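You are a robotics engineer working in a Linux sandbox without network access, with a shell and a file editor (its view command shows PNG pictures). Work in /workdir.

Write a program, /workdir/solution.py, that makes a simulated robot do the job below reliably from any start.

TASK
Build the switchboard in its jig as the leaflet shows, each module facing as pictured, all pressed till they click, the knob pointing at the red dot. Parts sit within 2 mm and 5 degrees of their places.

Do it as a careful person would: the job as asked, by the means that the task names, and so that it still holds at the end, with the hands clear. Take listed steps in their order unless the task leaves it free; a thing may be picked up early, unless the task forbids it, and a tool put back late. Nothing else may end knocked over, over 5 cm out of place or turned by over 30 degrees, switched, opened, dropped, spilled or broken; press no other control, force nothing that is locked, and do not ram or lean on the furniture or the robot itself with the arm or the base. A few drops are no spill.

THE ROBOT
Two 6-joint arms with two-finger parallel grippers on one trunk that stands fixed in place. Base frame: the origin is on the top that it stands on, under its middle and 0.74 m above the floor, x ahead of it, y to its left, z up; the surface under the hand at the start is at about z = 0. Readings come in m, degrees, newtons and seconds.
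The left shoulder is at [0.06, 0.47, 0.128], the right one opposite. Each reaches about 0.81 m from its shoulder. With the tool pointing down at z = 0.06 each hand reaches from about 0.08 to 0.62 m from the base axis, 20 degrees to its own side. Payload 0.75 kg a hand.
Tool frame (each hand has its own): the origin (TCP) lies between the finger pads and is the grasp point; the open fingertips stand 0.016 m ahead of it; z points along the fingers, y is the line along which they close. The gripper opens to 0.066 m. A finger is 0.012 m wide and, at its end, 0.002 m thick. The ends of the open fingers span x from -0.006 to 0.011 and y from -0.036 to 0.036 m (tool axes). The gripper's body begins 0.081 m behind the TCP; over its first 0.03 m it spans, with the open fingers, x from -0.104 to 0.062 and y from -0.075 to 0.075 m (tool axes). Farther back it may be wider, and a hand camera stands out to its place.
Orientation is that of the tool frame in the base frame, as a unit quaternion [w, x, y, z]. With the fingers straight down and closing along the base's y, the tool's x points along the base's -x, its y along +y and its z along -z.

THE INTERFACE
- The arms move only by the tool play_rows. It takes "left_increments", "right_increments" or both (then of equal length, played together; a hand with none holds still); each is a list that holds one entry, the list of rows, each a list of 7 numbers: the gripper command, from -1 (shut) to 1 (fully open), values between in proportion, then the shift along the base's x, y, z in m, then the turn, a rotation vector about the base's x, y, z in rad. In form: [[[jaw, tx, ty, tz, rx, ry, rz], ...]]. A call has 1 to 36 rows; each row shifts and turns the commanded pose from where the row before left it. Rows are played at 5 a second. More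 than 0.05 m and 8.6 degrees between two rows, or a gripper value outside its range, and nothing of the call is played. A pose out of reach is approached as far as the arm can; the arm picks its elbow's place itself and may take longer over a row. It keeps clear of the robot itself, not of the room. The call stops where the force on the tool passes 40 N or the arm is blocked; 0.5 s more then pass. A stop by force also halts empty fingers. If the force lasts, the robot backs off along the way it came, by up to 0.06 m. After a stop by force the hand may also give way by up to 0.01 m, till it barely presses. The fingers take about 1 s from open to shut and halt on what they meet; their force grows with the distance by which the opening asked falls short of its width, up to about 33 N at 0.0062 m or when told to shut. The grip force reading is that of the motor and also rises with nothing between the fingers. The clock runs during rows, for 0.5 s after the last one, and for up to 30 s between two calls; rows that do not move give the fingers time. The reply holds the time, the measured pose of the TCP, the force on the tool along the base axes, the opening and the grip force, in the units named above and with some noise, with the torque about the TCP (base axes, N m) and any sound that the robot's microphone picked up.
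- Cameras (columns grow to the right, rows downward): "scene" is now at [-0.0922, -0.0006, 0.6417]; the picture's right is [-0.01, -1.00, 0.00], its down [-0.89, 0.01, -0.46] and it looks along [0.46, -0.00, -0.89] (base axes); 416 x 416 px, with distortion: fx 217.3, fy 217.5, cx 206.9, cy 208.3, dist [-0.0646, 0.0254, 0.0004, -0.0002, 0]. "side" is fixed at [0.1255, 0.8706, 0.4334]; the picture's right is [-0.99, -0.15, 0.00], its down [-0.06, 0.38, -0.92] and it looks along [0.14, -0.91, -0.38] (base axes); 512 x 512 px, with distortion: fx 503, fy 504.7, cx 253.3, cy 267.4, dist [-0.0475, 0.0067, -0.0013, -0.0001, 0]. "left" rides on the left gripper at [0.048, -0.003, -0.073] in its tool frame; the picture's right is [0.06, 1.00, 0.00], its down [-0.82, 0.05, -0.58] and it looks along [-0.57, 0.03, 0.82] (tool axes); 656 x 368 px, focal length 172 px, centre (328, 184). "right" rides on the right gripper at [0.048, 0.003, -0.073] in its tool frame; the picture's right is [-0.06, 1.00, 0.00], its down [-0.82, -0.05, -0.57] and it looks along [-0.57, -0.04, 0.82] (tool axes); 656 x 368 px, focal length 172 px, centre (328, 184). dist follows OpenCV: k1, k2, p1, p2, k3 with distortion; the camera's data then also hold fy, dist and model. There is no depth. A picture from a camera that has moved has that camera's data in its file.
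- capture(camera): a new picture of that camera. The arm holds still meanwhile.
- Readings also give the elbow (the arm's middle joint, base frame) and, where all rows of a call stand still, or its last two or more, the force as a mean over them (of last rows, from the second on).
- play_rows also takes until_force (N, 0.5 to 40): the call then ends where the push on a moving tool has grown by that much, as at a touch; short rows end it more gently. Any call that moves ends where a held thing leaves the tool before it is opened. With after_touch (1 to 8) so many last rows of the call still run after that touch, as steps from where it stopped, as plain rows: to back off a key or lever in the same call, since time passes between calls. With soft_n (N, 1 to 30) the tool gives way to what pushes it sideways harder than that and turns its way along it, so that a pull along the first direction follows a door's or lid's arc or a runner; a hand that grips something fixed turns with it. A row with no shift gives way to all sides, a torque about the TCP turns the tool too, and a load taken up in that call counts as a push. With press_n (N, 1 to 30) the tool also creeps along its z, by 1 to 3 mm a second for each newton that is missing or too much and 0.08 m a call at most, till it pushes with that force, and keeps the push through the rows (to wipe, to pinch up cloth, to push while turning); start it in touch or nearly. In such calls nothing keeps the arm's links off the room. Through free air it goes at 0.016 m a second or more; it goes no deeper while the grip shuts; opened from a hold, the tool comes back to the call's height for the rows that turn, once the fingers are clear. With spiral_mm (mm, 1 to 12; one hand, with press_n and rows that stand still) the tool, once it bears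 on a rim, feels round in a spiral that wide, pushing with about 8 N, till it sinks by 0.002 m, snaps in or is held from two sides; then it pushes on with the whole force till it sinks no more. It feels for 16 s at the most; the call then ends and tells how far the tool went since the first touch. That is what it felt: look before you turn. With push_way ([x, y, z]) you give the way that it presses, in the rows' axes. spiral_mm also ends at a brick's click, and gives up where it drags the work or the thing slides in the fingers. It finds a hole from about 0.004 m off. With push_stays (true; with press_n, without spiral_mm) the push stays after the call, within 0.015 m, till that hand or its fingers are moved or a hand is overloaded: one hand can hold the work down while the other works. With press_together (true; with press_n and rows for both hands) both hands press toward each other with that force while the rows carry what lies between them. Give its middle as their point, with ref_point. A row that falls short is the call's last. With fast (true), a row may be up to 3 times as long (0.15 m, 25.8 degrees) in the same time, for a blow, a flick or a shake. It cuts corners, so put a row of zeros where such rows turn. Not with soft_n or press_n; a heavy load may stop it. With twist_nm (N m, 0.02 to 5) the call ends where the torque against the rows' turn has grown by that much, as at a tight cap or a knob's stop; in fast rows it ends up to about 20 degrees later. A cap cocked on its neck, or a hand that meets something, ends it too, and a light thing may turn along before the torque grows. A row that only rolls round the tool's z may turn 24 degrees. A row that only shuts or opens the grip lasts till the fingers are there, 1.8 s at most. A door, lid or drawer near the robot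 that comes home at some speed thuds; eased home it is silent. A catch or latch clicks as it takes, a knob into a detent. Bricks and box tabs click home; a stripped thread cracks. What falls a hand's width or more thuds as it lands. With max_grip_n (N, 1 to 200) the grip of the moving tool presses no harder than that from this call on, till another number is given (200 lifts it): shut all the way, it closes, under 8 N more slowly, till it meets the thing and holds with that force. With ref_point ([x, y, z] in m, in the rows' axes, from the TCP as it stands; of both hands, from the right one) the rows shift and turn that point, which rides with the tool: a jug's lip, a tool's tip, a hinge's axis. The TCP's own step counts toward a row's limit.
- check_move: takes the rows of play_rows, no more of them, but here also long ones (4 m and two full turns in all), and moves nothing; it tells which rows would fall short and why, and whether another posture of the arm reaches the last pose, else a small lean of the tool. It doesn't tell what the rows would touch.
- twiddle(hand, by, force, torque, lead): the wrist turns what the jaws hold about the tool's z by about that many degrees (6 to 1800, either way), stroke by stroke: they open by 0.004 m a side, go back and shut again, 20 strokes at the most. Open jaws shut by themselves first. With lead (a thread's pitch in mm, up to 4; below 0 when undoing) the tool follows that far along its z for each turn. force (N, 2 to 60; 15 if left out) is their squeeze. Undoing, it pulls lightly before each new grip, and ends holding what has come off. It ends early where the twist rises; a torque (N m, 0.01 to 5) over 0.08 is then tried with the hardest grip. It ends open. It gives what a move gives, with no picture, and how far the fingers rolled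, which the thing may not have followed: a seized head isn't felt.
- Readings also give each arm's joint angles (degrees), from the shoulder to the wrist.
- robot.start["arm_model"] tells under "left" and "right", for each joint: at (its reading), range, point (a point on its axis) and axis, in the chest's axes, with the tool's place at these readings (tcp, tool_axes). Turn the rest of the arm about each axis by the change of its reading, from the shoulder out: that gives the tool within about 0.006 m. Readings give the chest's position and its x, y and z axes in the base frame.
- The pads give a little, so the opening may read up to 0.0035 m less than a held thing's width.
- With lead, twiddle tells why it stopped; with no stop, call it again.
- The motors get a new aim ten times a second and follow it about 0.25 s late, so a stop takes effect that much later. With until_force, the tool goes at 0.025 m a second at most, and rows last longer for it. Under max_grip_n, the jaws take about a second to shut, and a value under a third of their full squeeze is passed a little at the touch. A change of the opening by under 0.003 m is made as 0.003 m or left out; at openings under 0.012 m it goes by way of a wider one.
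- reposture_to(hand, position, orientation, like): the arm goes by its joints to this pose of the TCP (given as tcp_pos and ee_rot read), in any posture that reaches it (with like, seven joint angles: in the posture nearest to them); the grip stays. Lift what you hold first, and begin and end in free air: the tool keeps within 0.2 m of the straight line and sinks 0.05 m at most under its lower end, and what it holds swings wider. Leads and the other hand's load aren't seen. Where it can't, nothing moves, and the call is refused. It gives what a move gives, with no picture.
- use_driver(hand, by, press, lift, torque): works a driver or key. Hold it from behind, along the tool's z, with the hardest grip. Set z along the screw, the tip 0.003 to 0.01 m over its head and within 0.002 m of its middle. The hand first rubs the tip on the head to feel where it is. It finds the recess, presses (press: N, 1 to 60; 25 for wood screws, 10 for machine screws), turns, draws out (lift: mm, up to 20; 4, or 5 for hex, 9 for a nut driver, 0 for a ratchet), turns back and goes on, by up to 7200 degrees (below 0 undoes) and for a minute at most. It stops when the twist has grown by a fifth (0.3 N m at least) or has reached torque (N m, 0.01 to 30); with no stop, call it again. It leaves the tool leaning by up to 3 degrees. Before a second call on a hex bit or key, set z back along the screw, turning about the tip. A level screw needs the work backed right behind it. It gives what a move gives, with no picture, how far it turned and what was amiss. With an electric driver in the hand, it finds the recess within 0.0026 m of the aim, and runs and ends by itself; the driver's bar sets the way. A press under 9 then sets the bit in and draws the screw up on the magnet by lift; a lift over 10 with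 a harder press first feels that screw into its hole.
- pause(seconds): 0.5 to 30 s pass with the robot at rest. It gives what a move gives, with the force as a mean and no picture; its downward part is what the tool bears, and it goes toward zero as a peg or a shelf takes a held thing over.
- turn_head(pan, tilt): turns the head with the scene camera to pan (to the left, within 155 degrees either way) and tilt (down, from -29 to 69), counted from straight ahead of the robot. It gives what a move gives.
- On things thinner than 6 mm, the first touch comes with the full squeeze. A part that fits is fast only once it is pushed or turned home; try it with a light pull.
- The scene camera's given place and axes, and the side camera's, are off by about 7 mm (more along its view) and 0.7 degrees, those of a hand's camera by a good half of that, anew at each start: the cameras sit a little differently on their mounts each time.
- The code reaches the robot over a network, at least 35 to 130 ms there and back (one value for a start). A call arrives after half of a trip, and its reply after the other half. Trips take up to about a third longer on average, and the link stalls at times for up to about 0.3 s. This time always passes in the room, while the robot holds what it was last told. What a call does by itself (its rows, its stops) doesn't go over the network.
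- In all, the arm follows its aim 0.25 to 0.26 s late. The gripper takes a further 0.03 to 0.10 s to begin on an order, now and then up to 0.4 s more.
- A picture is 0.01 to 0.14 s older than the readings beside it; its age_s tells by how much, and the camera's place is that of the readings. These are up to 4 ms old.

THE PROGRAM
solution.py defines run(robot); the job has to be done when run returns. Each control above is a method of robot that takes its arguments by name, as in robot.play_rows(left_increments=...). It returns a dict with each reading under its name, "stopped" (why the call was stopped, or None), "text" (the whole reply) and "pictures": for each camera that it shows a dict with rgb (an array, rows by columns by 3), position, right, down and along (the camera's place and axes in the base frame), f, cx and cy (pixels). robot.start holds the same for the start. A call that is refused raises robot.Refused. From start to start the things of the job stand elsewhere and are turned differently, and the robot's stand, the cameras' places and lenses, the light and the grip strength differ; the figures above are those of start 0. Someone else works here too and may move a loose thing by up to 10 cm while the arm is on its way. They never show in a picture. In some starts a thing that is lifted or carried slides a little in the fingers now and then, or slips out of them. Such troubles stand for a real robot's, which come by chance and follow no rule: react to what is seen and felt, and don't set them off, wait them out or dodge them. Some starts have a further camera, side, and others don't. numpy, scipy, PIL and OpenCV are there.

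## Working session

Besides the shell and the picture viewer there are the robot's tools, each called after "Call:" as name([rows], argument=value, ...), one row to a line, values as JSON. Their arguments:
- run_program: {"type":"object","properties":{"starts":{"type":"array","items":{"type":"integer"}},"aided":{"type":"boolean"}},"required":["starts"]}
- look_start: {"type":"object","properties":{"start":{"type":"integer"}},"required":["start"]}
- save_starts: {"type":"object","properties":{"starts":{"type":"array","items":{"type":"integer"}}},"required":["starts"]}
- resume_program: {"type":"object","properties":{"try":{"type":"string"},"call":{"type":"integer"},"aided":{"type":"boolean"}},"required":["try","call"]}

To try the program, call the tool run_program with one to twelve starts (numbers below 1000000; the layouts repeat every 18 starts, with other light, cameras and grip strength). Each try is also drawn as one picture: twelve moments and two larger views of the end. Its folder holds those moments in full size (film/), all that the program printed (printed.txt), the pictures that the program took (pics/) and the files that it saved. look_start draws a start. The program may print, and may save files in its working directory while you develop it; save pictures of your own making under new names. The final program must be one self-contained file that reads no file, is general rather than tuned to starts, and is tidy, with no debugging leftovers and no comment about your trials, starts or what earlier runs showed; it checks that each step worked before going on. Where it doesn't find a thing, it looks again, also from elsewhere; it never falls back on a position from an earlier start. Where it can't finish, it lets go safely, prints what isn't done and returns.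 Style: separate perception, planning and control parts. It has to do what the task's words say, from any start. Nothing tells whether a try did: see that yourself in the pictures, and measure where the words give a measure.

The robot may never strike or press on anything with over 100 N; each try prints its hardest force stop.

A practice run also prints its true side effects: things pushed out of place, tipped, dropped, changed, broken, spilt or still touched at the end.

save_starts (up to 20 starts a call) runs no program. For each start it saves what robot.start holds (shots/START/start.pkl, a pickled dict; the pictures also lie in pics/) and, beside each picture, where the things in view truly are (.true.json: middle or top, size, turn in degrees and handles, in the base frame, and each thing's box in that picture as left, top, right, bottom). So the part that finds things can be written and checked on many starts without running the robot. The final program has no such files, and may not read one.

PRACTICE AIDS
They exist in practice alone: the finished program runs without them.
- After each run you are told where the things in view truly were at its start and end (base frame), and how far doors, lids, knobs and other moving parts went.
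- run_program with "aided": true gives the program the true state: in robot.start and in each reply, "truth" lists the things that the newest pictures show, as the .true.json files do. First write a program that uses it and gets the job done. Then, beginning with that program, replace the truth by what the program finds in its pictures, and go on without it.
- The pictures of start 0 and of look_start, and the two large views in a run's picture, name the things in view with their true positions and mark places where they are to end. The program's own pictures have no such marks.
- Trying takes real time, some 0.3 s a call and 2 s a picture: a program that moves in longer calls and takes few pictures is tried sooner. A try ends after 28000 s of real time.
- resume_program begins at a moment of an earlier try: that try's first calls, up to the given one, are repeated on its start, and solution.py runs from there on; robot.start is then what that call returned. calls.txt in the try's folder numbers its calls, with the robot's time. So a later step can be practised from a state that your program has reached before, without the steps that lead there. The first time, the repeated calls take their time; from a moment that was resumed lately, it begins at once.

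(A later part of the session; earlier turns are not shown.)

```bash
cd /workdir && cat src/g1_planning.py
```

```text
# ======================================================================================
# Planning: the room to move in
# ======================================================================================

EASY_REACH, LEAST_STEADY_ELBOW, AMPLE_ROOM = 0.585, 50 * DEG, 40 * MM
DOWN = np.diag([-1.0, 1.0, -1.0])


def hand_balls(opening):
    """Balls (x, y, z, radius) in the tool frame round the fingers, and round the rest of the hand."""
    half = opening / 2 / MM
    finger = [(0.5, 1, 14, 3), (6.5, 1, 14, 3), (-1, 3, 8, 5), (6.5, 3, 8, 5), (-3, 5.5, 0, 7), (7, 5.5, 0, 7),
              (-5, 9, -12, 10), (7, 9, -12, 10), (0, 12, -26, 18)]
    fingers = [(x, side * (half + y), z, radius) for x, y, z, radius in finger for side in (1, -1)]
    body = [(0, side * (half + 18), -50, 25) for side in (1, -1)] + [(0, y, -92, 30) for y in (-55, -20, 20, 55)]
    body += [(46, 0, -84, 26), (-50, 0, -102, 28), (-85, 0, -102, 30), (0, 0, -140, 48), (0, 0, -195, 48)]
    return np.array(fingers) * MM, np.array(body) * MM


def part_balls(shape, frame):
    """Balls that fill a part's box closely enough that no other part fits between them."""
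    axes = [np.linspace(-half, half, 2 + int(half / (15 * MM))) for half in shape.half]
    points = np.stack(np.meshgrid(*axes), axis=-1).reshape(-1, 3) + shape.centre
    return np.c_[carry(frame, points), np.full(len(points), 6 * MM)]


def place_balls(frames, balls):
    return balls[:, :3] @ np.swapaxes(frames[:, :3, :3], 1, 2) + frames[:, None, :3, 3]


def gap(centres, radii, prisms):
    """For each row of balls, its least distance from the prisms, up to ample room."""
    gaps = np.full(centres.shape[:2], AMPLE_ROOM)
    radii = np.broadcast_to(radii, gaps.shape)
    for prism in prisms:
        low, high = prism.corners.min(0) - AMPLE_ROOM, prism.corners.max(0) + AMPLE_ROOM
        near = centres[..., 2] - radii < high[2]
        for axis in (0, 1):
            near &= (centres[..., axis] - radii < high[axis]) & (centres[..., axis] + radii > low[axis])
        gaps[near] = np.minimum(gaps[near], prism.distance(centres[near]) - radii[near])
    return gaps.min(axis=1)


def strain(margins):
    """The cost of coming near the ends of the joints' ranges; infinite beyond them."""
    ease = np.array([3, 8, 8, 8, 8, 8]) * DEG
    return np.where(margins.min(axis=-1) > 0, np.exp(-np.abs(margins) / ease).sum(axis=-1), np.inf)


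def unsteadiness(joints):
    """The cost of doing fine work with a nearly straight elbow."""
    return np.exp((LEAST_STEADY_ELBOW - joints[..., 2]) / (8 * DEG))


def row_path(model, corners):
    """Joints, a row apart, through some corners: rounded, and gentle at both ends."""
    fine = np.vstack([np.linspace(a, b, 12, endpoint=False) for a, b in zip(corners, corners[1:])] + [corners[-1]])
    tools = model.tool(fine)
    steps = difference(tools[1:], tools[:-1])
    rows = np.maximum(np.linalg.norm(steps[:, :3], axis=1) / (38 * MM), np.linalg.norm(steps[:, 3:], axis=1) / (7.5 * DEG))
    clock = np.r_[0, np.cumsum(rows)]
    ticks = np.linspace(0, clock[-1], int(clock[-1]) + 2)
    path = np.stack([np.interp(ticks, clock, joint) for joint in fine.T], axis=1)
    path = np.vstack([path[:1], path, path[-1:], path[-1:]])
    return (path[:-2] + path[1:-1] + path[2:]) / 3


class Room:
    """The room that an arm has among prisms; only its fingers and load may come near the touchable ones."""

    def __init__(self, arm, prisms, touchable=()):
        self.arm, self.prisms, self.touchable = arm, list(prisms), list(touchable)

    def raised(self, tools, rise):
        """Tool poses lifted by so much, and drawn in where they would leave the arm's reach."""
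        chain = self.arm.chain
        tools = shifted(tools, np.multiply.outer(rise, Z))
        wrist = tools[..., :3, 3] - chain.hand * tools[..., :3, 2] - chain.shoulder
        level = wrist * (1, 1, 0)
        excess = np.linalg.norm(level, axis=-1) - np.sqrt(np.maximum(EASY_REACH ** 2 - wrist[..., 2] ** 2, 0))
        return shifted(tools, -np.clip(excess, 0, rise)[..., None] * unit(level))

    def clearance(self, joints, opening, load=None):
        """For an array of joints, how far the hand, its load and the forearm stay from everything."""
        chain, tools = self.arm.chain, self.arm.model.tool(joints)
        fingers, body = hand_balls(opening)
        fingers = fingers if load is None else np.vstack([fingers, load])
        upper, fore, _ = chain.links(joints)
        forearm = chain.shoulder + upper[:, None] + np.linspace(0.2, 0.8, 4)[:, None] * fore[:, None]
        hand = place_balls(tools, body)
        share = np.clip(np.einsum("nbi,ni->nb", hand - chain.shoulder, upper) / chain.upper ** 2, 0, 1)
        from_upper_arm = np.linalg.norm(hand - chain.shoulder - share[..., None] * upper[:, None], axis=2) - 35 * MM
        return np.min([gap(place_balls(tools, fingers), fingers[:, 3], self.prisms),
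                       gap(hand, body[:, 3], self.prisms + self.touchable), gap(forearm, 45 * MM, self.prisms),
                       (np.minimum(hand[..., 2], from_upper_arm) - body[:, 3]).min(axis=1)], axis=0)

    def cost(self, tools, opening, margin=0.0):
        """How awkward and how cramped each of an array of tool poses is; infinite if impossible."""
        joints = self.arm.model.joints(tools)
        cost = strain(self.arm.chain.margins(joints))
        for barred in self.arm.barred:
            cost += 3 * np.exp(-np.sum(((joints - barred) / (12 * DEG)) ** 2, axis=-1))
        possible = np.isfinite(cost)
        if possible.any():
            room = self.clearance(joints[possible], opening) - margin
            cost[possible] += np.where(room > 0, 2 * np.exp(-np.abs(room) / (7 * MM)), np.inf)
        return cost

    def route(self, goal, opening, load=None):
        """The joints, row by row, of a short and clear way to a tool pose; None if there is none."""
        chain, model, ends = self.arm.chain, self.arm.model, np.array([self.arm.tool, goal])
        first, last = self.arm.joints, model.joints(goal)
        least_room = min(2 * MM, self.clearance(np.array([first, last]), opening, load).min() - 2 * MM)
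        best, best_cost = None, np.inf
        for height in (0.0, 0.085, 0.12, 0.16, 0.22, 0.3):
            lifted = self.raised(ends, np.maximum(height - ends[:, 2, 3], 0))
            high = model.joints(lifted)
            middle = model.tool(high.mean(axis=0))
            inward = lifted[:, :3, 3].mean(axis=0) - middle[:3, 3]
            outward = unit((middle[:3, 3] - chain.shoulder) * (1, 1, 0))
            for detour in (0 * inward, inward, inward - 0.08 * outward, 0.08 * outward):
                corners = np.array([first, high[0], model.joints(shifted(middle, detour)), high[1], last])
                corners[1:-1] = np.clip(corners[1:-1], chain.lowest, chain.highest)
                path = row_path(model, corners)
                between = np.vstack([path, (path[1:] + path[:-1]) / 2])
                tools = model.tool(between)
                low = np.vstack([hand_balls(opening)[0]] + ([] if load is None else [load]))
                over_table = (place_balls(tools, low)[..., 2] - low[:, 3]).min(axis=1)
                room = np.minimum(self.clearance(between, opening, load), over_table)
                cost = len(path) + 12 * np.sum(np.exp(-np.minimum(room, AMPLE_ROOM) / (7 * MM)))
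                if room.min() > least_room and cost < best_cost:
                    best, best_cost = path, cost
            if best is not None and best_cost < 1.3 * len(best):
                break
        return best


def look_pose(rooms, place):
    """The arm and tool pose from which a place on the table is best seen; None if it cannot be."""
    best, best_cost = None, np.inf
    for room in rooms:
        arm = room.arm
        sideways = np.cross(unit((place - arm.chain.shoulder) * (1, 1, 0)), Z)
        tools, extra = [], []
        for distance in (0.07, 0.1, 0.14):
            for lean in (0, -15, 15, 30):
                rotations = turn(sideways * lean * DEG) @ spin(2, np.arange(0, 360, 30) * DEG) @ DOWN
                tools.extend(pose(place, rotations) @ pose((-0.025, 0, -distance)))
                extra.extend([12 * distance + abs(lean) / 50] * len(rotations))
        tools = np.array(tools)
        travel = np.abs(arm.model.joints(tools) - arm.joints).max(axis=1)
        cost = room.cost(tools, FULL_OPENING, 5 * MM) + extra + 0.15 * travel + 0.4 * arm.parked
        if cost.min() < best_cost:
            best, best_cost = (arm, tools[cost.argmin()]), cost.min()
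    return best


def calibration_poses(room, jig):
    """Tool poses, as unlike each other as may be, from which an arm's camera sees the jig."""
    heading = spin(2, np.arctan2(*(jig[:3, 3] - room.arm.chain.shoulder)[1::-1]))
    poses = []
    for out, aside, height, yaw, roll, pitch in (
            (-0.05, 0, 0.15, 0, 0, 0), (-0.08, 0, 0.13, 0, 0, -25), (-0.06, 0.04, 0.13, 0, -25, 0),
            (-0.03, 0.03, 0.11, 80, 0, 0), (-0.06, -0.04, 0.13, -30, 25, 0), (-0.04, -0.03, 0.12, -80, 0, 0),
            (-0.01, 0, 0.10, -150, 0, -10)):
        rotation = heading @ turn(np.array([roll, pitch, 0]) * DEG) @ spin(2, yaw * DEG) @ DOWN
        options = np.array([pose(jig[:3, 3] + heading @ (out - back, aside, height + up), rotation)
                            for back, up in ((0, 0), (0.03, 0), (0.06, 0), (0.03, 0.04), (0.1, 0.02))])
        poses.extend(options[room.cost(options, FULL_OPENING, 20 * MM) < 1.5][:1])
    return poses


# ======================================================================================
# Planning: how to hold each part, and the moves that take it to its seat
# ======================================================================================

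STANDOFF, LIFT, CARRYING_HEIGHT = 60 * MM, 40 * MM, 85 * MM
REGRASP_COST = 1.2
SEAT_TURNS = {"pilot": (0, np.pi), "plate": (0, np.pi)}


class Grasp:
    """A tool pose in a part's frame, and the turns of the part in its seat for which it will do."""

    def __init__(self, tool, width, opening, seat_turns):
        self.tool, self.width, self.opening, self.seat_turns = tool, width, opening, seat_turns

    def as_taken(self, tool):
        """This grasp when made with the tool at another pose: the fingers square and centre the part."""
        pinch = self.tool @ PINCH
        slip = difference(inverse(pinch) @ tool @ PINCH, np.eye(4)) * (1, 0, 1, 0, 1, 0)
        return Grasp(pinch @ moved(np.eye(4), slip) @ inverse(PINCH), self.width, self.opening, self.seat_turns)


def pinches(point, closing, leans, width, opening, seat_turns=()):
    """Grasps with the fingertips by a point (mm), closing along y as turned by closing, leaning about that line."""
    grasps = []
    for lean in leans:
        for flip in (0, np.pi):
            rotation = closing @ spin(1, lean * DEG) @ spin(2, flip) @ DOWN
            tool = pose(np.multiply(point, MM) + 1.5 * MM * rotation[:, 2], rotation) @ inverse(PINCH)
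            grasps.append(Grasp(tool, width * MM, opening * MM, seat_turns if abs(lean) <= 15 else ()))
    return grasps


@cache
def grasps_for(kind):
    along_x, along_y, along_z = spin(2, np.pi / 2), np.eye(3), spin(0, np.pi / 2)
    slight = (0, 15, -15)
    steep = tuple(side * lean for lean in (31, 38, 46, 53, 60, 88, 128, 140) for side in (1, -1)) + (180,)
    slanted = (0, 20, -20, 35, -35, 50, -50)
    if kind == "grid":
        end, rail = (GRID_SIZE[0] - 8 * PITCH + DIVIDER) / 2, (GRID_SIZE[1] - SLOT_DEPTH) / 2
        return (pinches((-PITCH / 2, 0, 4.5), along_x, slight + slanted[3:], PITCH + DIVIDER, 44, (0,))
                + [grasp for x in span(GRID_SIZE[0] - end) for grasp in pinches((x, 0, 4.5), along_x, slanted, end, 30)]
                + [grasp for y in span(GRID_SIZE[1] - rail) for grasp in pinches((PITCH, y, 4.5), along_y, slanted, rail, 36)])
    if kind == "plate":
        end, rail = np.subtract(PLATE_SIZE[:2], PLATE_WINDOW) / 2
        return ([grasp for x, seat_turn in ((8, 0), (-8, np.pi)) for y in span(PLATE_SIZE[1] - rail)
                 for grasp in pinches((x, y, 6.8), along_y, slight + slanted[3:], rail, 40, (seat_turn,))]
                + [grasp for x in span(PLATE_SIZE[0] - end) for grasp in pinches((x, 0, 4.5), along_x, slanted, end, 36)])
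    if kind == "knob":
        return ([grasp for yaw in np.arange(0, 180, 30) * DEG
                 for grasp in pinches((0, 0, 7.0), spin(2, yaw), slight + slanted[3:], KNOB_WIDTH, 45, (0,))]
                + pinches((0, 0, KNOB_HEIGHT / 2), along_y, steep, KNOB_WIDTH, 45))
    width, seat_turns = NARROW if kind in NARROW_KINDS else WIDE, SEAT_TURNS.get(kind, (0,))
    grasps = (pinches((0, 0, 24.5), along_y, slight, MODULE_LENGTH, 58, seat_turns)
              + pinches((0, 0, 22.5), along_y, steep, MODULE_LENGTH, 58)
              + pinches((0, 0, 22.5), along_x, slight + steep, width, width + 13))
    endways = [side * 90 + lean for side in (1, -1) for lean in slanted]
    return grasps + (pinches((0, 0, 16.2), along_z, endways, 32.4, 48) if width == NARROW else [])


def grasp_as_held(kind, tool):
    """The grasp for a tool pose seen in a part's frame; it will not do for seating if far from all planned ones."""
    grasps = grasps_for(kind)
    slips = [difference(tool @ PINCH, grasp.tool @ PINCH) / np.repeat([5 * MM, 16 * DEG], 3) for grasp in grasps]
    nearest = int(np.argmin(np.linalg.norm(slips, axis=1)))
    planned = grasps[nearest]
    return Grasp(tool, planned.width, planned.opening, planned.seat_turns if length(slips[nearest]) < 1.2 else ())


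class MovePlanner:
    """Finds the cheapest chain of moves from where a part is to its seat, by way of free places."""

    def __init__(self, bench, part, seat):
        self.bench, self.part, self.seat = bench, part, seat
        self.rooms = [bench.room(arm, part) for arm in bench.arms]
        self.choices = [(room, grasp) for room in self.rooms for grasp in grasps_for(part.kind)]

    def first_grasp(self):
        """The arm and the grasp to pick the part up with, or None."""
        rooms = {room: self.bench.room(room.arm, self.part, at_board=self.bench.on_board(self.part)) for room in self.rooms}
        picking = np.array([self._handling(rooms[room], grasp, self.part.frame[None])[0] for room, grasp in self.choices])
        for choice, _ in self._search(picking):
            return choice[0].arm, choice[1]
        return None

    def destination(self, arm, grasp):
        """Where an arm should take the part that it holds so: the seat, a resting pose, or None."""
        self.choices.append((self.bench.room(arm, self.part), grasp))
        picking = np.r_[np.full(len(self.choices) - 1, np.inf), 0]
        found = [target for _, target in self._search(picking)]
        self.choices.pop()
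        return found[0] if found else None

    def resting_pose(self, arm, grasp):
        """Any pose in which an arm can put down the part that it holds so, or None."""
        frames, detours = self._stops(RESTS, 60)
        cost = self._handling(self.bench.room(arm, self.part), grasp, frames) + detours
        return frames[cost.argmin()] if np.isfinite(cost).any() else None

    def _search(self, picking):
        """The best first choice and its target, in a list that is empty if there is none."""
        seating, seats = zip(*(self._seating(room.arm, grasp) for room, grasp in self.choices))
        best, best_cost = [], np.inf
        stages = (((), 0, REGRASP_COST + 0.3), (("upright",), 45, 2 * REGRASP_COST + 1.0),
                  (("upright", "left side", "right side"), 70, np.inf))
        for rests, count, good_enough in stages:
            to_go, targets = np.array(seating), list(seats)
            if rests:
                frames, detours = self._stops(rests if self.part.shape.radius < 0.05 else rests[:1], count)
                useful = np.isfinite(np.minimum(picking, seating)) | (len(rests) > 1)
                handling = np.array([self._handling(*choice, frames) if wanted else np.full(len(frames), np.inf)
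                                     for choice, wanted in zip(self.choices, useful)])
                for _ in range(3 if len(frames) else 0):
                    by_stop = handling + detours + REGRASP_COST + (handling + to_go[:, None]).min(axis=0)
                    for index in np.flatnonzero(by_stop.min(axis=1) < to_go):
                        to_go[index], targets[index] = by_stop[index].min(), frames[by_stop[index].argmin()]
            index = np.argmin(picking + to_go)
            if picking[index] + to_go[index] < best_cost:
                best, best_cost = [(self.choices[index], targets[index])], picking[index] + to_go[index]
            if best_cost < good_enough:
                break
        return best

    def _stops(self, rests, count):
        """Resting poses at the free places that are least out of the way, and the cost of each detour."""
        places, prisms = self.bench.places, self.rooms[0].prisms
        free = gap(places[:, None] + 0.02 * Z, min(self.part.shape.half[:2]) + 30 * MM, prisms) > 0
        detours = (np.linalg.norm(places - self.seat[:3, 3], axis=1)
                   + 0.5 * np.linalg.norm(places - self.part.frame[:3, 3], axis=1))
        yaws = np.arange(0, 360, 30) * DEG
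        chosen = np.flatnonzero(free)[np.argsort(detours[free])[:count]]
        frames = np.array([resting(self.part.kind, rest, places[index], yaws) for index in chosen for rest in rests])
        frames, balls = frames.reshape(-1, 4, 4), part_balls(self.part.shape, np.eye(4))
        clear = gap(place_balls(frames, balls), balls[:, 3], prisms) > 15 * MM
        return frames[clear], np.repeat(detours[chosen], len(rests) * len(yaws))[clear]

    @staticmethod
    def _handling(room, grasp, frames):
        """The cost of picking up or putting down a part at each of these poses."""
        tools = frames @ grasp.tool
        cost = np.where(tools[:, 2, 2] < -np.cos(62 * DEG), 0.25 * (1 + tools[:, 2, 2]), np.inf)
        for share, poses in ((0.6, tools), (0.2, tools @ pose(-STANDOFF * Z)), (0.2, room.raised(tools, LIFT))):
            possible = np.isfinite(cost)
            if possible.any():
                cost[possible] += share * room.cost(poses[possible], grasp.opening)
        return cost

    def _seating(self, arm, grasp):
        """The cost of seating the part with a grasp, and the part's pose in its seat."""
        options = [(np.inf, None)]
        for seat_turn in grasp.seat_turns:
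            room, seat = self.bench.room(arm, self.part, at_board=True), self.seat @ flat_pose(0, 0, 0, seat_turn)
            tool = seat @ grasp.tool
            above = room.cost(room.raised(tool, CARRYING_HEIGHT - seat[2, 3])[None], grasp.opening)[0]
            if np.isfinite(above):
                entering = ENTRIES[self.part.kind].best_way(room, seat, grasp)[0]
                options.append((0.3 * above + 0.7 * entering + 2.3 * length(tool[:2, 2]), seat))
        return min(options, key=lambda option: option[0])


# ======================================================================================
# Planning: the order of the job, and how each part is led into its seat
# ======================================================================================

GRID_TOP = RAIL_TOP + GRID_SIZE[2]
MODULE_SEAT = GRID_TOP - BODY_HEIGHT
STEPS = [("grid", 0.0, RAIL_TOP), ("pilot", -3.5 * PITCH, MODULE_SEAT), ("rocker", -2.5 * PITCH, MODULE_SEAT),
         ("rocker", -1.5 * PITCH, MODULE_SEAT), ("rocker", -0.5 * PITCH, MODULE_SEAT),
         ("regulator", PITCH, MODULE_SEAT), ("outlet", 3 * PITCH, MODULE_SEAT), ("plate", 0.0, GRID_TOP),
         ("knob", PITCH, MODULE_SEAT + MODULE_HEIGHT + 0.5)]


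class Entry:
    """A way into a seat, one corner first: that corner dips in well clear, slides home and guides the rest.

    Each key gives, in mm, how far the corner is clear in x and in y and how deep under the rim it is,
    and what share of the rise the opposite edges still have in x and in y. The first keys lie in free air.
    """

    FREE_KEYS = 4

    def __init__(self, size, rim, least_depth, rise, keys, sides=(1, -1), is_window=False):
        self.size, self.rim, self.rise, self.is_window = np.array(size), rim, np.array(rise), is_window
        self.least_depth = least_depth
        steps = list(keys[:self.FREE_KEYS])
        for key in keys[self.FREE_KEYS:]:
            change = np.abs(np.subtract(key, steps[-1])) * np.r_[1, 1, 0.7, rise]
            steps.extend(np.linspace(steps[-1], key, int(change.max() / 1.3) + 2)[1:])
        self.ways = {corner: np.array([self._pose(np.array(key), np.array(corner)) for key in steps])
                     for corner in product(sides, (1, -1))}

    def _pose(self, key, corner):
        slope = key[3:] * self.rise / self.size * corner
        rotation, low = turn([-slope[1], slope[0], 0]), np.r_[self.size / 2 * corner, 0]
        clear = key[:2] * corner * (1 if self.is_window else -1)
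        return pose((low + np.r_[clear, self.rim - key[2]] - rotation @ low) * MM, rotation)

    def has_entered(self, frame):
        """Whether a part at this pose in its seat's frame is in line with the seat and under its rim."""
        offset = difference(frame, np.eye(4))
        return length(offset[:2]) < 3.5 * MM and length(offset[3:]) < 10 * DEG and offset[2] < (self.rim - self.least_depth) * MM

    def best_way(self, room, seat, grasp):
        """The cost of the least awkward way in, and the part's poses along it in its seat's frame.

        A part held to one side goes in with its other side first.
        """
        ways = [way for (_, side), way in self.ways.items() if side * (grasp.tool @ PINCH)[1, 3] < 20 * MM]
        tools = seat @ np.array([[way[0], way[len(way) // 3 + 1], np.eye(4)] for way in ways]) @ grasp.tool
        cost = room.cost(tools.reshape(-1, 4, 4), grasp.opening).reshape(len(ways), -1).mean(axis=1)
        cost += unsteadiness(room.arm.model.joints(tools)).max(axis=1)
        return cost.min(), ways[cost.argmin()]


# Where a module slides, its tilt changes too, so that the wrist makes that move and not the stiff shoulder.
MODULE_KEYS = [(-1, 3.5, -29, 0.9, 1), (-1, 3.5, -18, 0.9, 1), (-1, 3.5, -11, 0.9, 1), (-1, 3.5, -5.5, 0.9, 1),
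               (3.3, 3.5, -2.5, 1, 1), (3.3, 3.5, 2.8, 1, 1), (-3, -3, 3.3, 0.82, 0.75),
               (-3, -3, 7.5, 0.35, 0.35), (-1.5, -1.5, 9.5, 0, 0), (0, 0, 12, 0, 0)]
FRAME_KEYS = [(2, 2.5, -24, 1, 1), (2, 2.5, -14, 1, 1), (2, 2.5, -8, 1, 1), (2, 2.5, -3, 1, 1),
              (2, 2.5, 4, 1, 1), (-2.7, 2.5, 4, 0.4, 1), (-2.7, 2.5, 4.5, 0, 1),
              (-1, -2.7, 4.5, 0, 0.8), (-0.5, -1.5, 5.5, 0, 0), (0, 0, 6, 0, 0)]
KNOB_KEYS = [(0, 0, depth, 0, 0) for depth in (-22, -13, -9, -6, 5)]
ENTRIES = {
    "grid": Entry(GRID_SIZE[:2], STOP_TOP - RAIL_TOP, 2.0, (7, 8), FRAME_KEYS),
    "plate": Entry(PLATE_WINDOW, MODULE_SEAT + MODULE_HEIGHT - GRID_TOP, 1.0, (7, 7), FRAME_KEYS, is_window=True),
    "knob": Entry((5.6, 5.6), SHAFT_TOP - MODULE_HEIGHT - 0.5, 2.3, (0, 0), KNOB_KEYS, is_window=True),
    **{kind: Entry((width - 2 * CAP_OVERHANG, BODY_LENGTH), GRID_TOP - MODULE_SEAT, 8.0, (rise, 5), MODULE_KEYS, sides)
       for kind, width, rise, sides in (("pilot", NARROW, 3.5, (1, -1)), ("rocker", NARROW, 3.5, (1,)),
                                        ("regulator", WIDE, 5, (1,)), ("outlet", WIDE, 5, (1,)))},
}

# The opening of the fingertips that press a part home, and the height at which they meet it, in mm.
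# A rocker is pressed over its pivot, where it does not rock.
PRESSES = {"pilot": (4, 32.2), "rocker": (4, 32.4), "regulator": (31, MODULE_HEIGHT), "outlet": (4, MODULE_HEIGHT),
           "plate": (64, PLATE_SIZE[2]), "knob": (4, KNOB_HEIGHT)}


def lies_in(part, seat):
    """Whether a part that is not held has sunk into a seat with all its corners."""
    shifts = carry(inverse(seat) @ part.frame, part.shape.corners) - part.shape.corners
    return np.abs(shifts[:, :2]).max() < 4.5 * MM and shifts[:, 2].max() < 0.65 * ENTRIES[part.kind].rim * MM


def press_pose(rooms, kind, seat):
    """The arm, its tool pose and its opening for pressing a part home; None if no arm can."""
    opening, height = np.multiply(PRESSES[kind], MM)
    leans = np.repeat([0, 15, -15], 2) * DEG
    rotations = spin(1, leans) @ spin(2, np.tile([0, np.pi], 3)) @ DOWN
    lowest_corners = pose(np.outer(np.sign(rotations[:, 2, 0].round(3)), 4.9 * MM * X))
    tools = seat @ pose(height * Z, rotations) @ lowest_corners @ inverse(PINCH)
    best, best_cost = None, np.inf
    for room in rooms:
        joints = room.arm.model.joints(tools)
        cost = (room.cost(tools, opening) + room.cost(room.raised(tools, LIFT), opening) + unsteadiness(joints)
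                + 2.3 * np.abs(leans) + 0.15 * np.abs(joints - room.arm.joints).max(axis=1) + 0.4 * room.arm.parked)
        if cost.min() < best_cost:
            best, best_cost = (room.arm, tools[cost.argmin()], opening), cost.min()
    return best
```

```bash
cd /workdir && cat src/g2_bench.py src/h_arm.py src/f_chain.py
```

```text
# ======================================================================================
# Planning: what is known of the bench
# ======================================================================================

class Speck:
    """A place where a thing of one of some kinds may lie."""

    def __init__(self, place, kinds, score):
        self.middle, self.kinds, self.score = place * (1, 1, 0), kinds, score

    @property
    def hull(self):
        return disc(self.middle[:2] / MM, 70, (0, 38), "white", 8)


class Bench:
    """The fixtures, the jig with what is fitted in it, the loose parts, and the specks not yet looked at."""

    def __init__(self, arms):
        self.arms = arms
        self.fixtures = [disc((0, 0), 116, (0, 55), "dark", 8), beam((0, 0, 0.03), (-0.25, 0, 0.55), 70)]
        for arm in arms:
            x, y = arm.chain.shoulder[:2] / MM
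            self.fixtures += [disc((x, y), 230, (0, 25), "dark", 8), disc((x, y), 145, (0, 85), "dark", 8),
                              disc((x, y), 115, (0, 165), "dark", 8), box((x - 220, x), (y - 75, y + 75), (0, 65), "dark")]
        self.jig, self.board_shape, self.board_prisms = None, SHAPES["jig"], []
        self.places = np.zeros((0, 3))
        self.loose, self.fitted, self.specks = [], [], []

    def set_jig(self, jig, leaflet):
        """Takes the jig with its y axis towards the leaflet, which is the way the board is read."""
        away = carry(inverse(jig.frame), leaflet[:3, 3])[1] < 0
        self.jig = Part("jig", jig.frame @ flat_pose(0, 0, 0, np.pi * away))
        width = span(LEAFLET_SIZE[0] + 20)
        self.fixtures.append(Prism(rectangle(width, (-5, 200)), rectangle(width, (140, 170)), (0, 275), "white", frame=leaflet))
        self.board_prisms = [box(span(JIG_SIZE[0]), span(JIG_SIZE[1]), (0, JIG_SIZE[2]), "wood", frame=self.jig.frame),
                             box(span(232), span(96), (0, STOP_TOP), "wood", frame=self.jig.frame)]

    def add_fitted(self, part, seat):
        self.loose.remove(part)
        self.fitted.append(Part(part.kind, seat))
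        self.board_prisms.append(self.fitted[-1].hull)
        to_jig = inverse(self.jig.frame)
        self.board_shape = Shape([prism.placed(to_jig @ each.frame)
                                  for each in [self.jig] + self.fitted for prism in each.shape.prisms], 3.0)

    def forget(self, part):
        """Gives up a part's pose, keeping its place as the first to look at."""
        if part in self.loose:
            self.loose.remove(part)
            self.specks.append(Speck(part.middle, MODULE_KINDS if part.kind in MODULE_KINDS else (part.kind,), 2.0))

    def missing(self):
        """The kinds of which not all parts are accounted for."""
        known = [part.kind for part in self.loose + self.fitted]
        wanted = [step[0] for step in STEPS]
        return {kind for kind in wanted if known.count(kind) < wanted.count(kind)}

    def clicks_owed(self):
        """How many latches, of the fitted parts and of the next one, are not heard to hold. The grid has none."""
        return len(self.fitted) - sum(arm.clicks - arm.pops for arm in self.arms)

    def on_board(self, part):
        return self.jig.hull.distance(part.middle * (1, 1, 0) + 0.01 * Z) < 0

    def solids(self, without=None):
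        """Shapes and poses of the known things, as a camera would see them."""
        return [part.solid for part in [self.jig] + self.fitted + self.loose if part is not without]

    def cover(self):
        """Prisms round everything known."""
        return (self.fixtures + self.board_prisms + [part.hull for part in self.loose]
                + [prism for arm in self.arms if arm.parked for prism in arm.prisms()])

    def room(self, arm, without=None, at_board=False):
        missing = self.missing()
        parts = [part for part in self.loose if part is not without]
        board = self.board_prisms + [part.hull for part in parts if self.on_board(part)]
        things = ([part for part in parts if not self.on_board(part)]
                  + [speck for speck in self.specks if speck.score > 0.3 and missing & set(speck.kinds)])
        prisms = (self.fixtures + [thing.hull for thing in things]
                  + [prism for other in self.arms if other is not arm and other.parked for prism in other.prisms()])
        return Room(arm, prisms, board) if at_board else Room(arm, prisms + board)
# ======================================================================================
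# Control: moving an arm whose joints are soft and have friction
# ======================================================================================

MOST_ROWS, LONGEST_ROW, WIDEST_ROW = 36, 48 * MM, 8.4 * DEG


class Mishap(Exception):
    """Something went otherwise than planned; the step can be tried again."""


class Unfinished(Exception):
    """The job cannot go on."""


class Arm:
    """Aims each motor beyond its goal by the joint's sag and play, and corrects by the readings."""

    SAG = np.array([0, -1.75, -0.62, -0.35, -0.25, 0]) * DEG
    PLAY = np.array([0.13, 0.62, 0.30, 0.15, 0.17, 0.15]) * DEG
    PLAY_UNDER_LOAD = np.array([0, 0.68, 0, 0, 0, 0]) * DEG
    GIVE_PER_TORQUE = np.array([0.25, 0.25, 0.2, 0.5, 0.45, 2.5]) * DEG

    def __init__(self, robot, side):
        self.robot, self.side = robot, side
        self.chain = Chain(robot.start, side)
        self.model = ArmModel(self.chain)
        self.jaw, self.parked = FULL_OPENING, False
        self.clicks, self.pops = 0, 0
        self.part, self.grasp, self.barred = None, None, []
        self._read(robot.start)
        drawn = robot.start["arm_model"][side]
        axes = Rotation.from_matrix(np.transpose(drawn["tool_axes"])).as_matrix()
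        self.stated_mount = inverse(pose(robot.start[side + "_tcp_pos"], axes)) @ View(robot.start["pictures"][side]).frame
        self.mount = self.stated_mount
        self.slack, self.bias = np.zeros(6), np.zeros(6)
        self.aim = self.joints + self._lead(self.joints, self.slack)

    @property
    def tool(self):
        """The true pose of the tool."""
        return self.model.tool(self.joints)

    @property
    def has_hold(self):
        """Whether the fingers are still kept apart by the part that they took."""
        return self.part is not None and self.opening > self.grasp.width - 7 * MM

    def prisms(self):
        """The arm as it stands, for the other arm to avoid."""
        upper, fore, _ = self.chain.links(self.joints)
        elbow = self.chain.shoulder + upper
        return [beam(self.chain.shoulder, elbow, 75), beam(elbow, elbow + fore, 75),
                box((-104, 66), span(160), (-240, FINGER_TIP), "finger", frame=self.tool)]

    def _read(self, reply):
        w, x, y, z = reply[self.side + "_ee_rot"]
        self.joints = self.chain.solve(pose(reply[self.side + "_tcp_pos"], Rotation.from_quat([x, y, z, w]).as_matrix()))
        self.opening, self.clock = reply[self.side + "_grip_width"], reply["clock"]
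        self.force = np.array(reply.get(self.side + "_mean force", reply[self.side + "_force"]))

    def _play(self, joints):
        return self.PLAY + self.PLAY_UNDER_LOAD * np.abs(self.chain.loads(joints))

    def _lead(self, joints, slack):
        """How far the motors must aim beyond the joints, with the slack (-1 to 1) taken up."""
        return self.SAG * self.chain.loads(joints) + slack * self._play(joints) + self.bias

    def _feel_slack(self):
        self.slack = np.clip((self.aim - self.joints - self._lead(self.joints, 0)) / self._play(self.joints), -1, 1)

    def _send(self, aims, rest, **options):
        """Plays the rows that take the motors through these aims. If they fail, their goal is barred."""
        frames = [self.chain.forward(self.aim)]
        for frame in self.chain.forward(np.reshape(aims, (-1, 6))):
            frames.extend(straight_path(frames[-1], frame, LONGEST_ROW, WIDEST_ROW))
        frames = np.array(frames + frames[-1:] * rest)
        jaw = 2 * self.jaw / FULL_OPENING - 1
        rows = [[jaw, *step] for step in difference(frames[1:], frames[:-1]).tolist()]
        for first in range(0, len(rows), MOST_ROWS):
            reply = self.robot.play_rows(**{self.side + "_increments": [rows[first:first + MOST_ROWS]]}, **options)
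            self._read(reply)
            heard = str(reply.get("heard"))
            self.clicks += max(heard.count("snap"), heard.count("click"))
            self.pops += heard.count("pop")
            if reply["stopped"] or "out of reach" in reply["text"]:
                self.aim = self.joints + self._lead(self.joints, 0)
                self._feel_slack()
                self.barred.append(self.chain.solve(frames[-1]))
                raise Mishap(f"the {self.side} arm " + ("was stopped" if reply["stopped"] else "fell short"))
        self.aim = self.chain.solve(frames[-1])

    def follow_joints(self, path, rest=0, free=True, **options):
        """Takes the joints along a path, a row for each entry; free says that nothing is in the way."""
        aims, previous, slack = [], self.joints, self.slack
        for joints in path:
            step = joints - previous
            slack = slack + np.minimum(np.abs(step) / (0.4 * self.PLAY), 1) * (np.sign(step) - slack)
            aims.append(joints + self._lead(joints, slack))
            previous = joints
        self._send(aims, rest, **options)
        if free:
            self.slack = slack
            self.bias = self.bias + self.aim - self.joints - self._lead(self.joints, slack)
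        else:
            self._feel_slack()

    def follow(self, path, **options):
        """Takes the tool through some poses, slowly enough that no joint is set swinging."""
        corners, rows = np.vstack([self.joints, self.model.joints(np.array(path))]), []
        for start, end in zip(corners, corners[1:]):
            rows.extend(np.linspace(start, end, int(np.abs(end - start).max() / (6.1 * DEG)) + 2)[1:])
        self.follow_joints(rows, **options)

    def go(self, target, stride=25 * MM, **options):
        self.follow(straight_path(self.tool, target, stride), **options)

    def nudge(self, target):
        """Takes the fingertips a short way by shoulder and wrist, since the other joints' play leads them astray."""
        moving, matched = [1, 3, 4, 5], [0, 1, 2, 5]
        wanted = difference(target @ PINCH, self.tool @ PINCH)[matched]
        joints = self.joints.copy()
        joints[moving] += np.linalg.solve(self.chain.tip_slopes(joints)[moving][:, matched].T, wanted)
        self.follow_joints([joints], free=False)

    def bear(self, target, forces):
        """Aims beyond a pose, joint by joint, so that the fingertips bear down with these forces in turn."""
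        joints = self.model.joints(target)
        levers = -self.chain.tip_slopes(joints)[:, 2]
        self.follow_joints(joints + np.outer(forces, levers * self.GIVE_PER_TORQUE), free=False)

    def set_jaw(self, opening, rest=1, **options):
        self.jaw = float(np.clip(opening, 0, FULL_OPENING))
        self._send([], rest, **options)
        self._feel_slack()

    def capture(self):
        return self.robot.capture(camera=self.side)["pictures"][self.side]

    def view(self, picture):
        view = View(picture, self.tool @ self.mount)
        hide_fingers(view, self.tool, self.opening)
        return view

    def look(self):
        return self.view(self.capture())
# ======================================================================================
# Kinematics: the arms as drawn, and as the hand cameras show them to be
# ======================================================================================

def spin(axis, angles):
    """Rotation matrices about the x, y or z axis (0, 1, 2) for an array of angles."""
    angles = np.asarray(angles, float)
    i, j = (axis + 1) % 3, (axis + 2) % 3
    matrices = np.zeros(angles.shape + (3, 3))
    matrices[..., axis, axis] = 1
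    matrices[..., i, i] = matrices[..., j, j] = np.cos(angles)
    matrices[..., j, i], matrices[..., i, j] = np.sin(angles), -np.sin(angles)
    return matrices


class Chain:
    """One arm. Its joints: heading, shoulder, elbow, forearm roll, wrist pitch and wrist roll."""

    def __init__(self, start, side):
        model = start["arm_model"][side]
        points = np.array(model["point"] + [model["tcp"]]) + start["chest position"]
        self.shoulder = points[1]
        self.upper, self.fore, self.hand = (length(points[j] - points[i]) for i, j in ((1, 3), (3, 5), (5, 7)))
        outward, inward = 62, 75
        self.lowest = np.array([-(inward if side == "left" else outward), -175, 23, -110, 20, -167]) * DEG
        self.highest = np.array([outward if side == "left" else inward, -13, 158, 110, 119, 167]) * DEG

    def margins(self, joints):
        """How far each joint is from the nearer end of its range; negative beyond it."""
        return np.minimum(joints - self.lowest, self.highest - joints)

    def links(self, joints):
        """The upper arm and the forearm as vectors, and the tool's rotation, for arrays of joints."""
        q = np.moveaxis(joints, -1, 0)
        upper = spin(2, q[0]) @ spin(1, q[1])
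        fore = upper @ spin(1, q[2])
        tool = fore @ spin(0, q[3]) @ spin(1, q[4]) @ spin(0, q[5]) @ spin(1, np.pi / 2)
        return self.upper * upper[..., 0], self.fore * fore[..., 0], tool

    def forward(self, joints):
        upper, fore, tool = self.links(joints)
        return pose(self.shoulder + upper + fore + self.hand * tool[..., 2], tool)

    def solve(self, frames):
        """The joints for tool poses, elbow up; a pose out of reach gives a straight elbow."""
        wrist = frames[..., :3, 3] - self.hand * frames[..., :3, 2] - self.shoulder
        heading = np.arctan2(wrist[..., 1], wrist[..., 0])
        out, up = np.hypot(wrist[..., 0], wrist[..., 1]), wrist[..., 2]
        cosine = (out ** 2 + up ** 2 - self.upper ** 2 - self.fore ** 2) / (2 * self.upper * self.fore)
        elbow = np.arccos(np.clip(cosine, -1, 1))
        shoulder = -np.arctan2(up, out) - np.arctan2(self.fore * np.sin(elbow), self.upper + self.fore * np.cos(elbow))
        rest = spin(1, -shoulder - elbow) @ spin(2, -heading) @ frames[..., :3, :3] @ spin(1, -np.pi / 2)
        return np.stack([heading, shoulder, elbow, np.arctan2(rest[..., 1, 0], -rest[..., 2, 0]),
                         np.arccos(np.clip(rest[..., 0, 0], -1, 1)),
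                         np.arctan2(rest[..., 0, 1], rest[..., 0, 2])], axis=-1)

    def tip_slopes(self, joints):
        """How the fingertips shift and turn with each joint."""
        return difference(self.forward(joints + 1e-5 * np.eye(6)) @ PINCH, self.forward(joints) @ PINCH) / 1e-5

    def loads(self, joints):
        """The torque of the arm's weight about each joint, as a share of the most it can be."""
        q = np.moveaxis(joints, -1, 0)
        slope = q[1] + q[2]
        hand = np.cos(slope) * np.cos(q[4]) - np.sin(slope) * np.sin(q[4]) * np.cos(q[3])
        elbow = 0.85 * np.cos(slope) + 0.15 * hand
        pitch = np.cos(slope) * np.cos(q[4]) * np.cos(q[3]) - np.sin(slope) * np.sin(q[4])
        roll = -np.cos(slope) * np.sin(q[4]) * np.sin(q[3])
        return np.stack([0 * slope, 0.58 * np.cos(q[1]) + 0.42 * elbow, elbow, roll, pitch, 0 * slope], axis=-1)


class ArmModel:
    """Turns an arm's readings into the true pose of its tool, learning from what its camera sees."""

    DOUBT = np.r_[np.full(6, 3 * DEG), np.full(4, 2 * DEG), np.full(6, 8 * MM), np.full(2, 0.5 * DEG)]

    def __init__(self, chain):
        self.chain = chain
        self.errors = np.zeros(len(self.DOUBT))
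        self.sightings = []

    def _parts(self, errors):
        """Zero errors of the joints, their bending under load, the base's and the tool's offset."""
        return errors[:6], np.r_[0, errors[6:10], 0], errors[10:13], pose(errors[13:16], turn([*errors[16:], 0]))

    def tool(self, joints, errors=None):
        zero, bending, base, tip = self._parts(self.errors if errors is None else errors)
        return pose(base) @ self.chain.forward(joints + zero + bending * self.chain.loads(joints)) @ tip

    def joints(self, tools):
        zero, bending, base, tip = self._parts(self.errors)
        joints = self.chain.solve(pose(-base) @ tools @ inverse(tip)) - zero
        return joints - bending * self.chain.loads(joints - bending * self.chain.loads(joints))

    def learn(self, joints, in_tool, expected, doubt):
        """Takes in that a thing seen at in_tool should stand at expected, within a covariance."""
        self.sightings.append((joints, in_tool, expected, np.linalg.inv(np.linalg.cholesky(doubt))))
        joints, in_tool, expected, whitening = (np.array(column) for column in zip(*self.sightings))

        def misfit(errors):
            return np.einsum("nij,nj->ni", whitening, difference(self.tool(joints, errors) @ in_tool, expected))

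        for _ in range(3):
            now = misfit(self.errors)
            trust = np.repeat(1 / (1 + np.sum(now ** 2, axis=1) / 25), 6)
            slopes = np.array([(misfit(self.errors + 1e-3 * step) - now).ravel() / 1e-3
                               for step in np.diag(self.DOUBT)])
            pull = (slopes * trust) @ now.ravel() + self.errors / self.DOUBT
            self.errors -= self.DOUBT * np.linalg.solve((slopes * trust) @ slopes.T + np.eye(len(pull)), pull)
```

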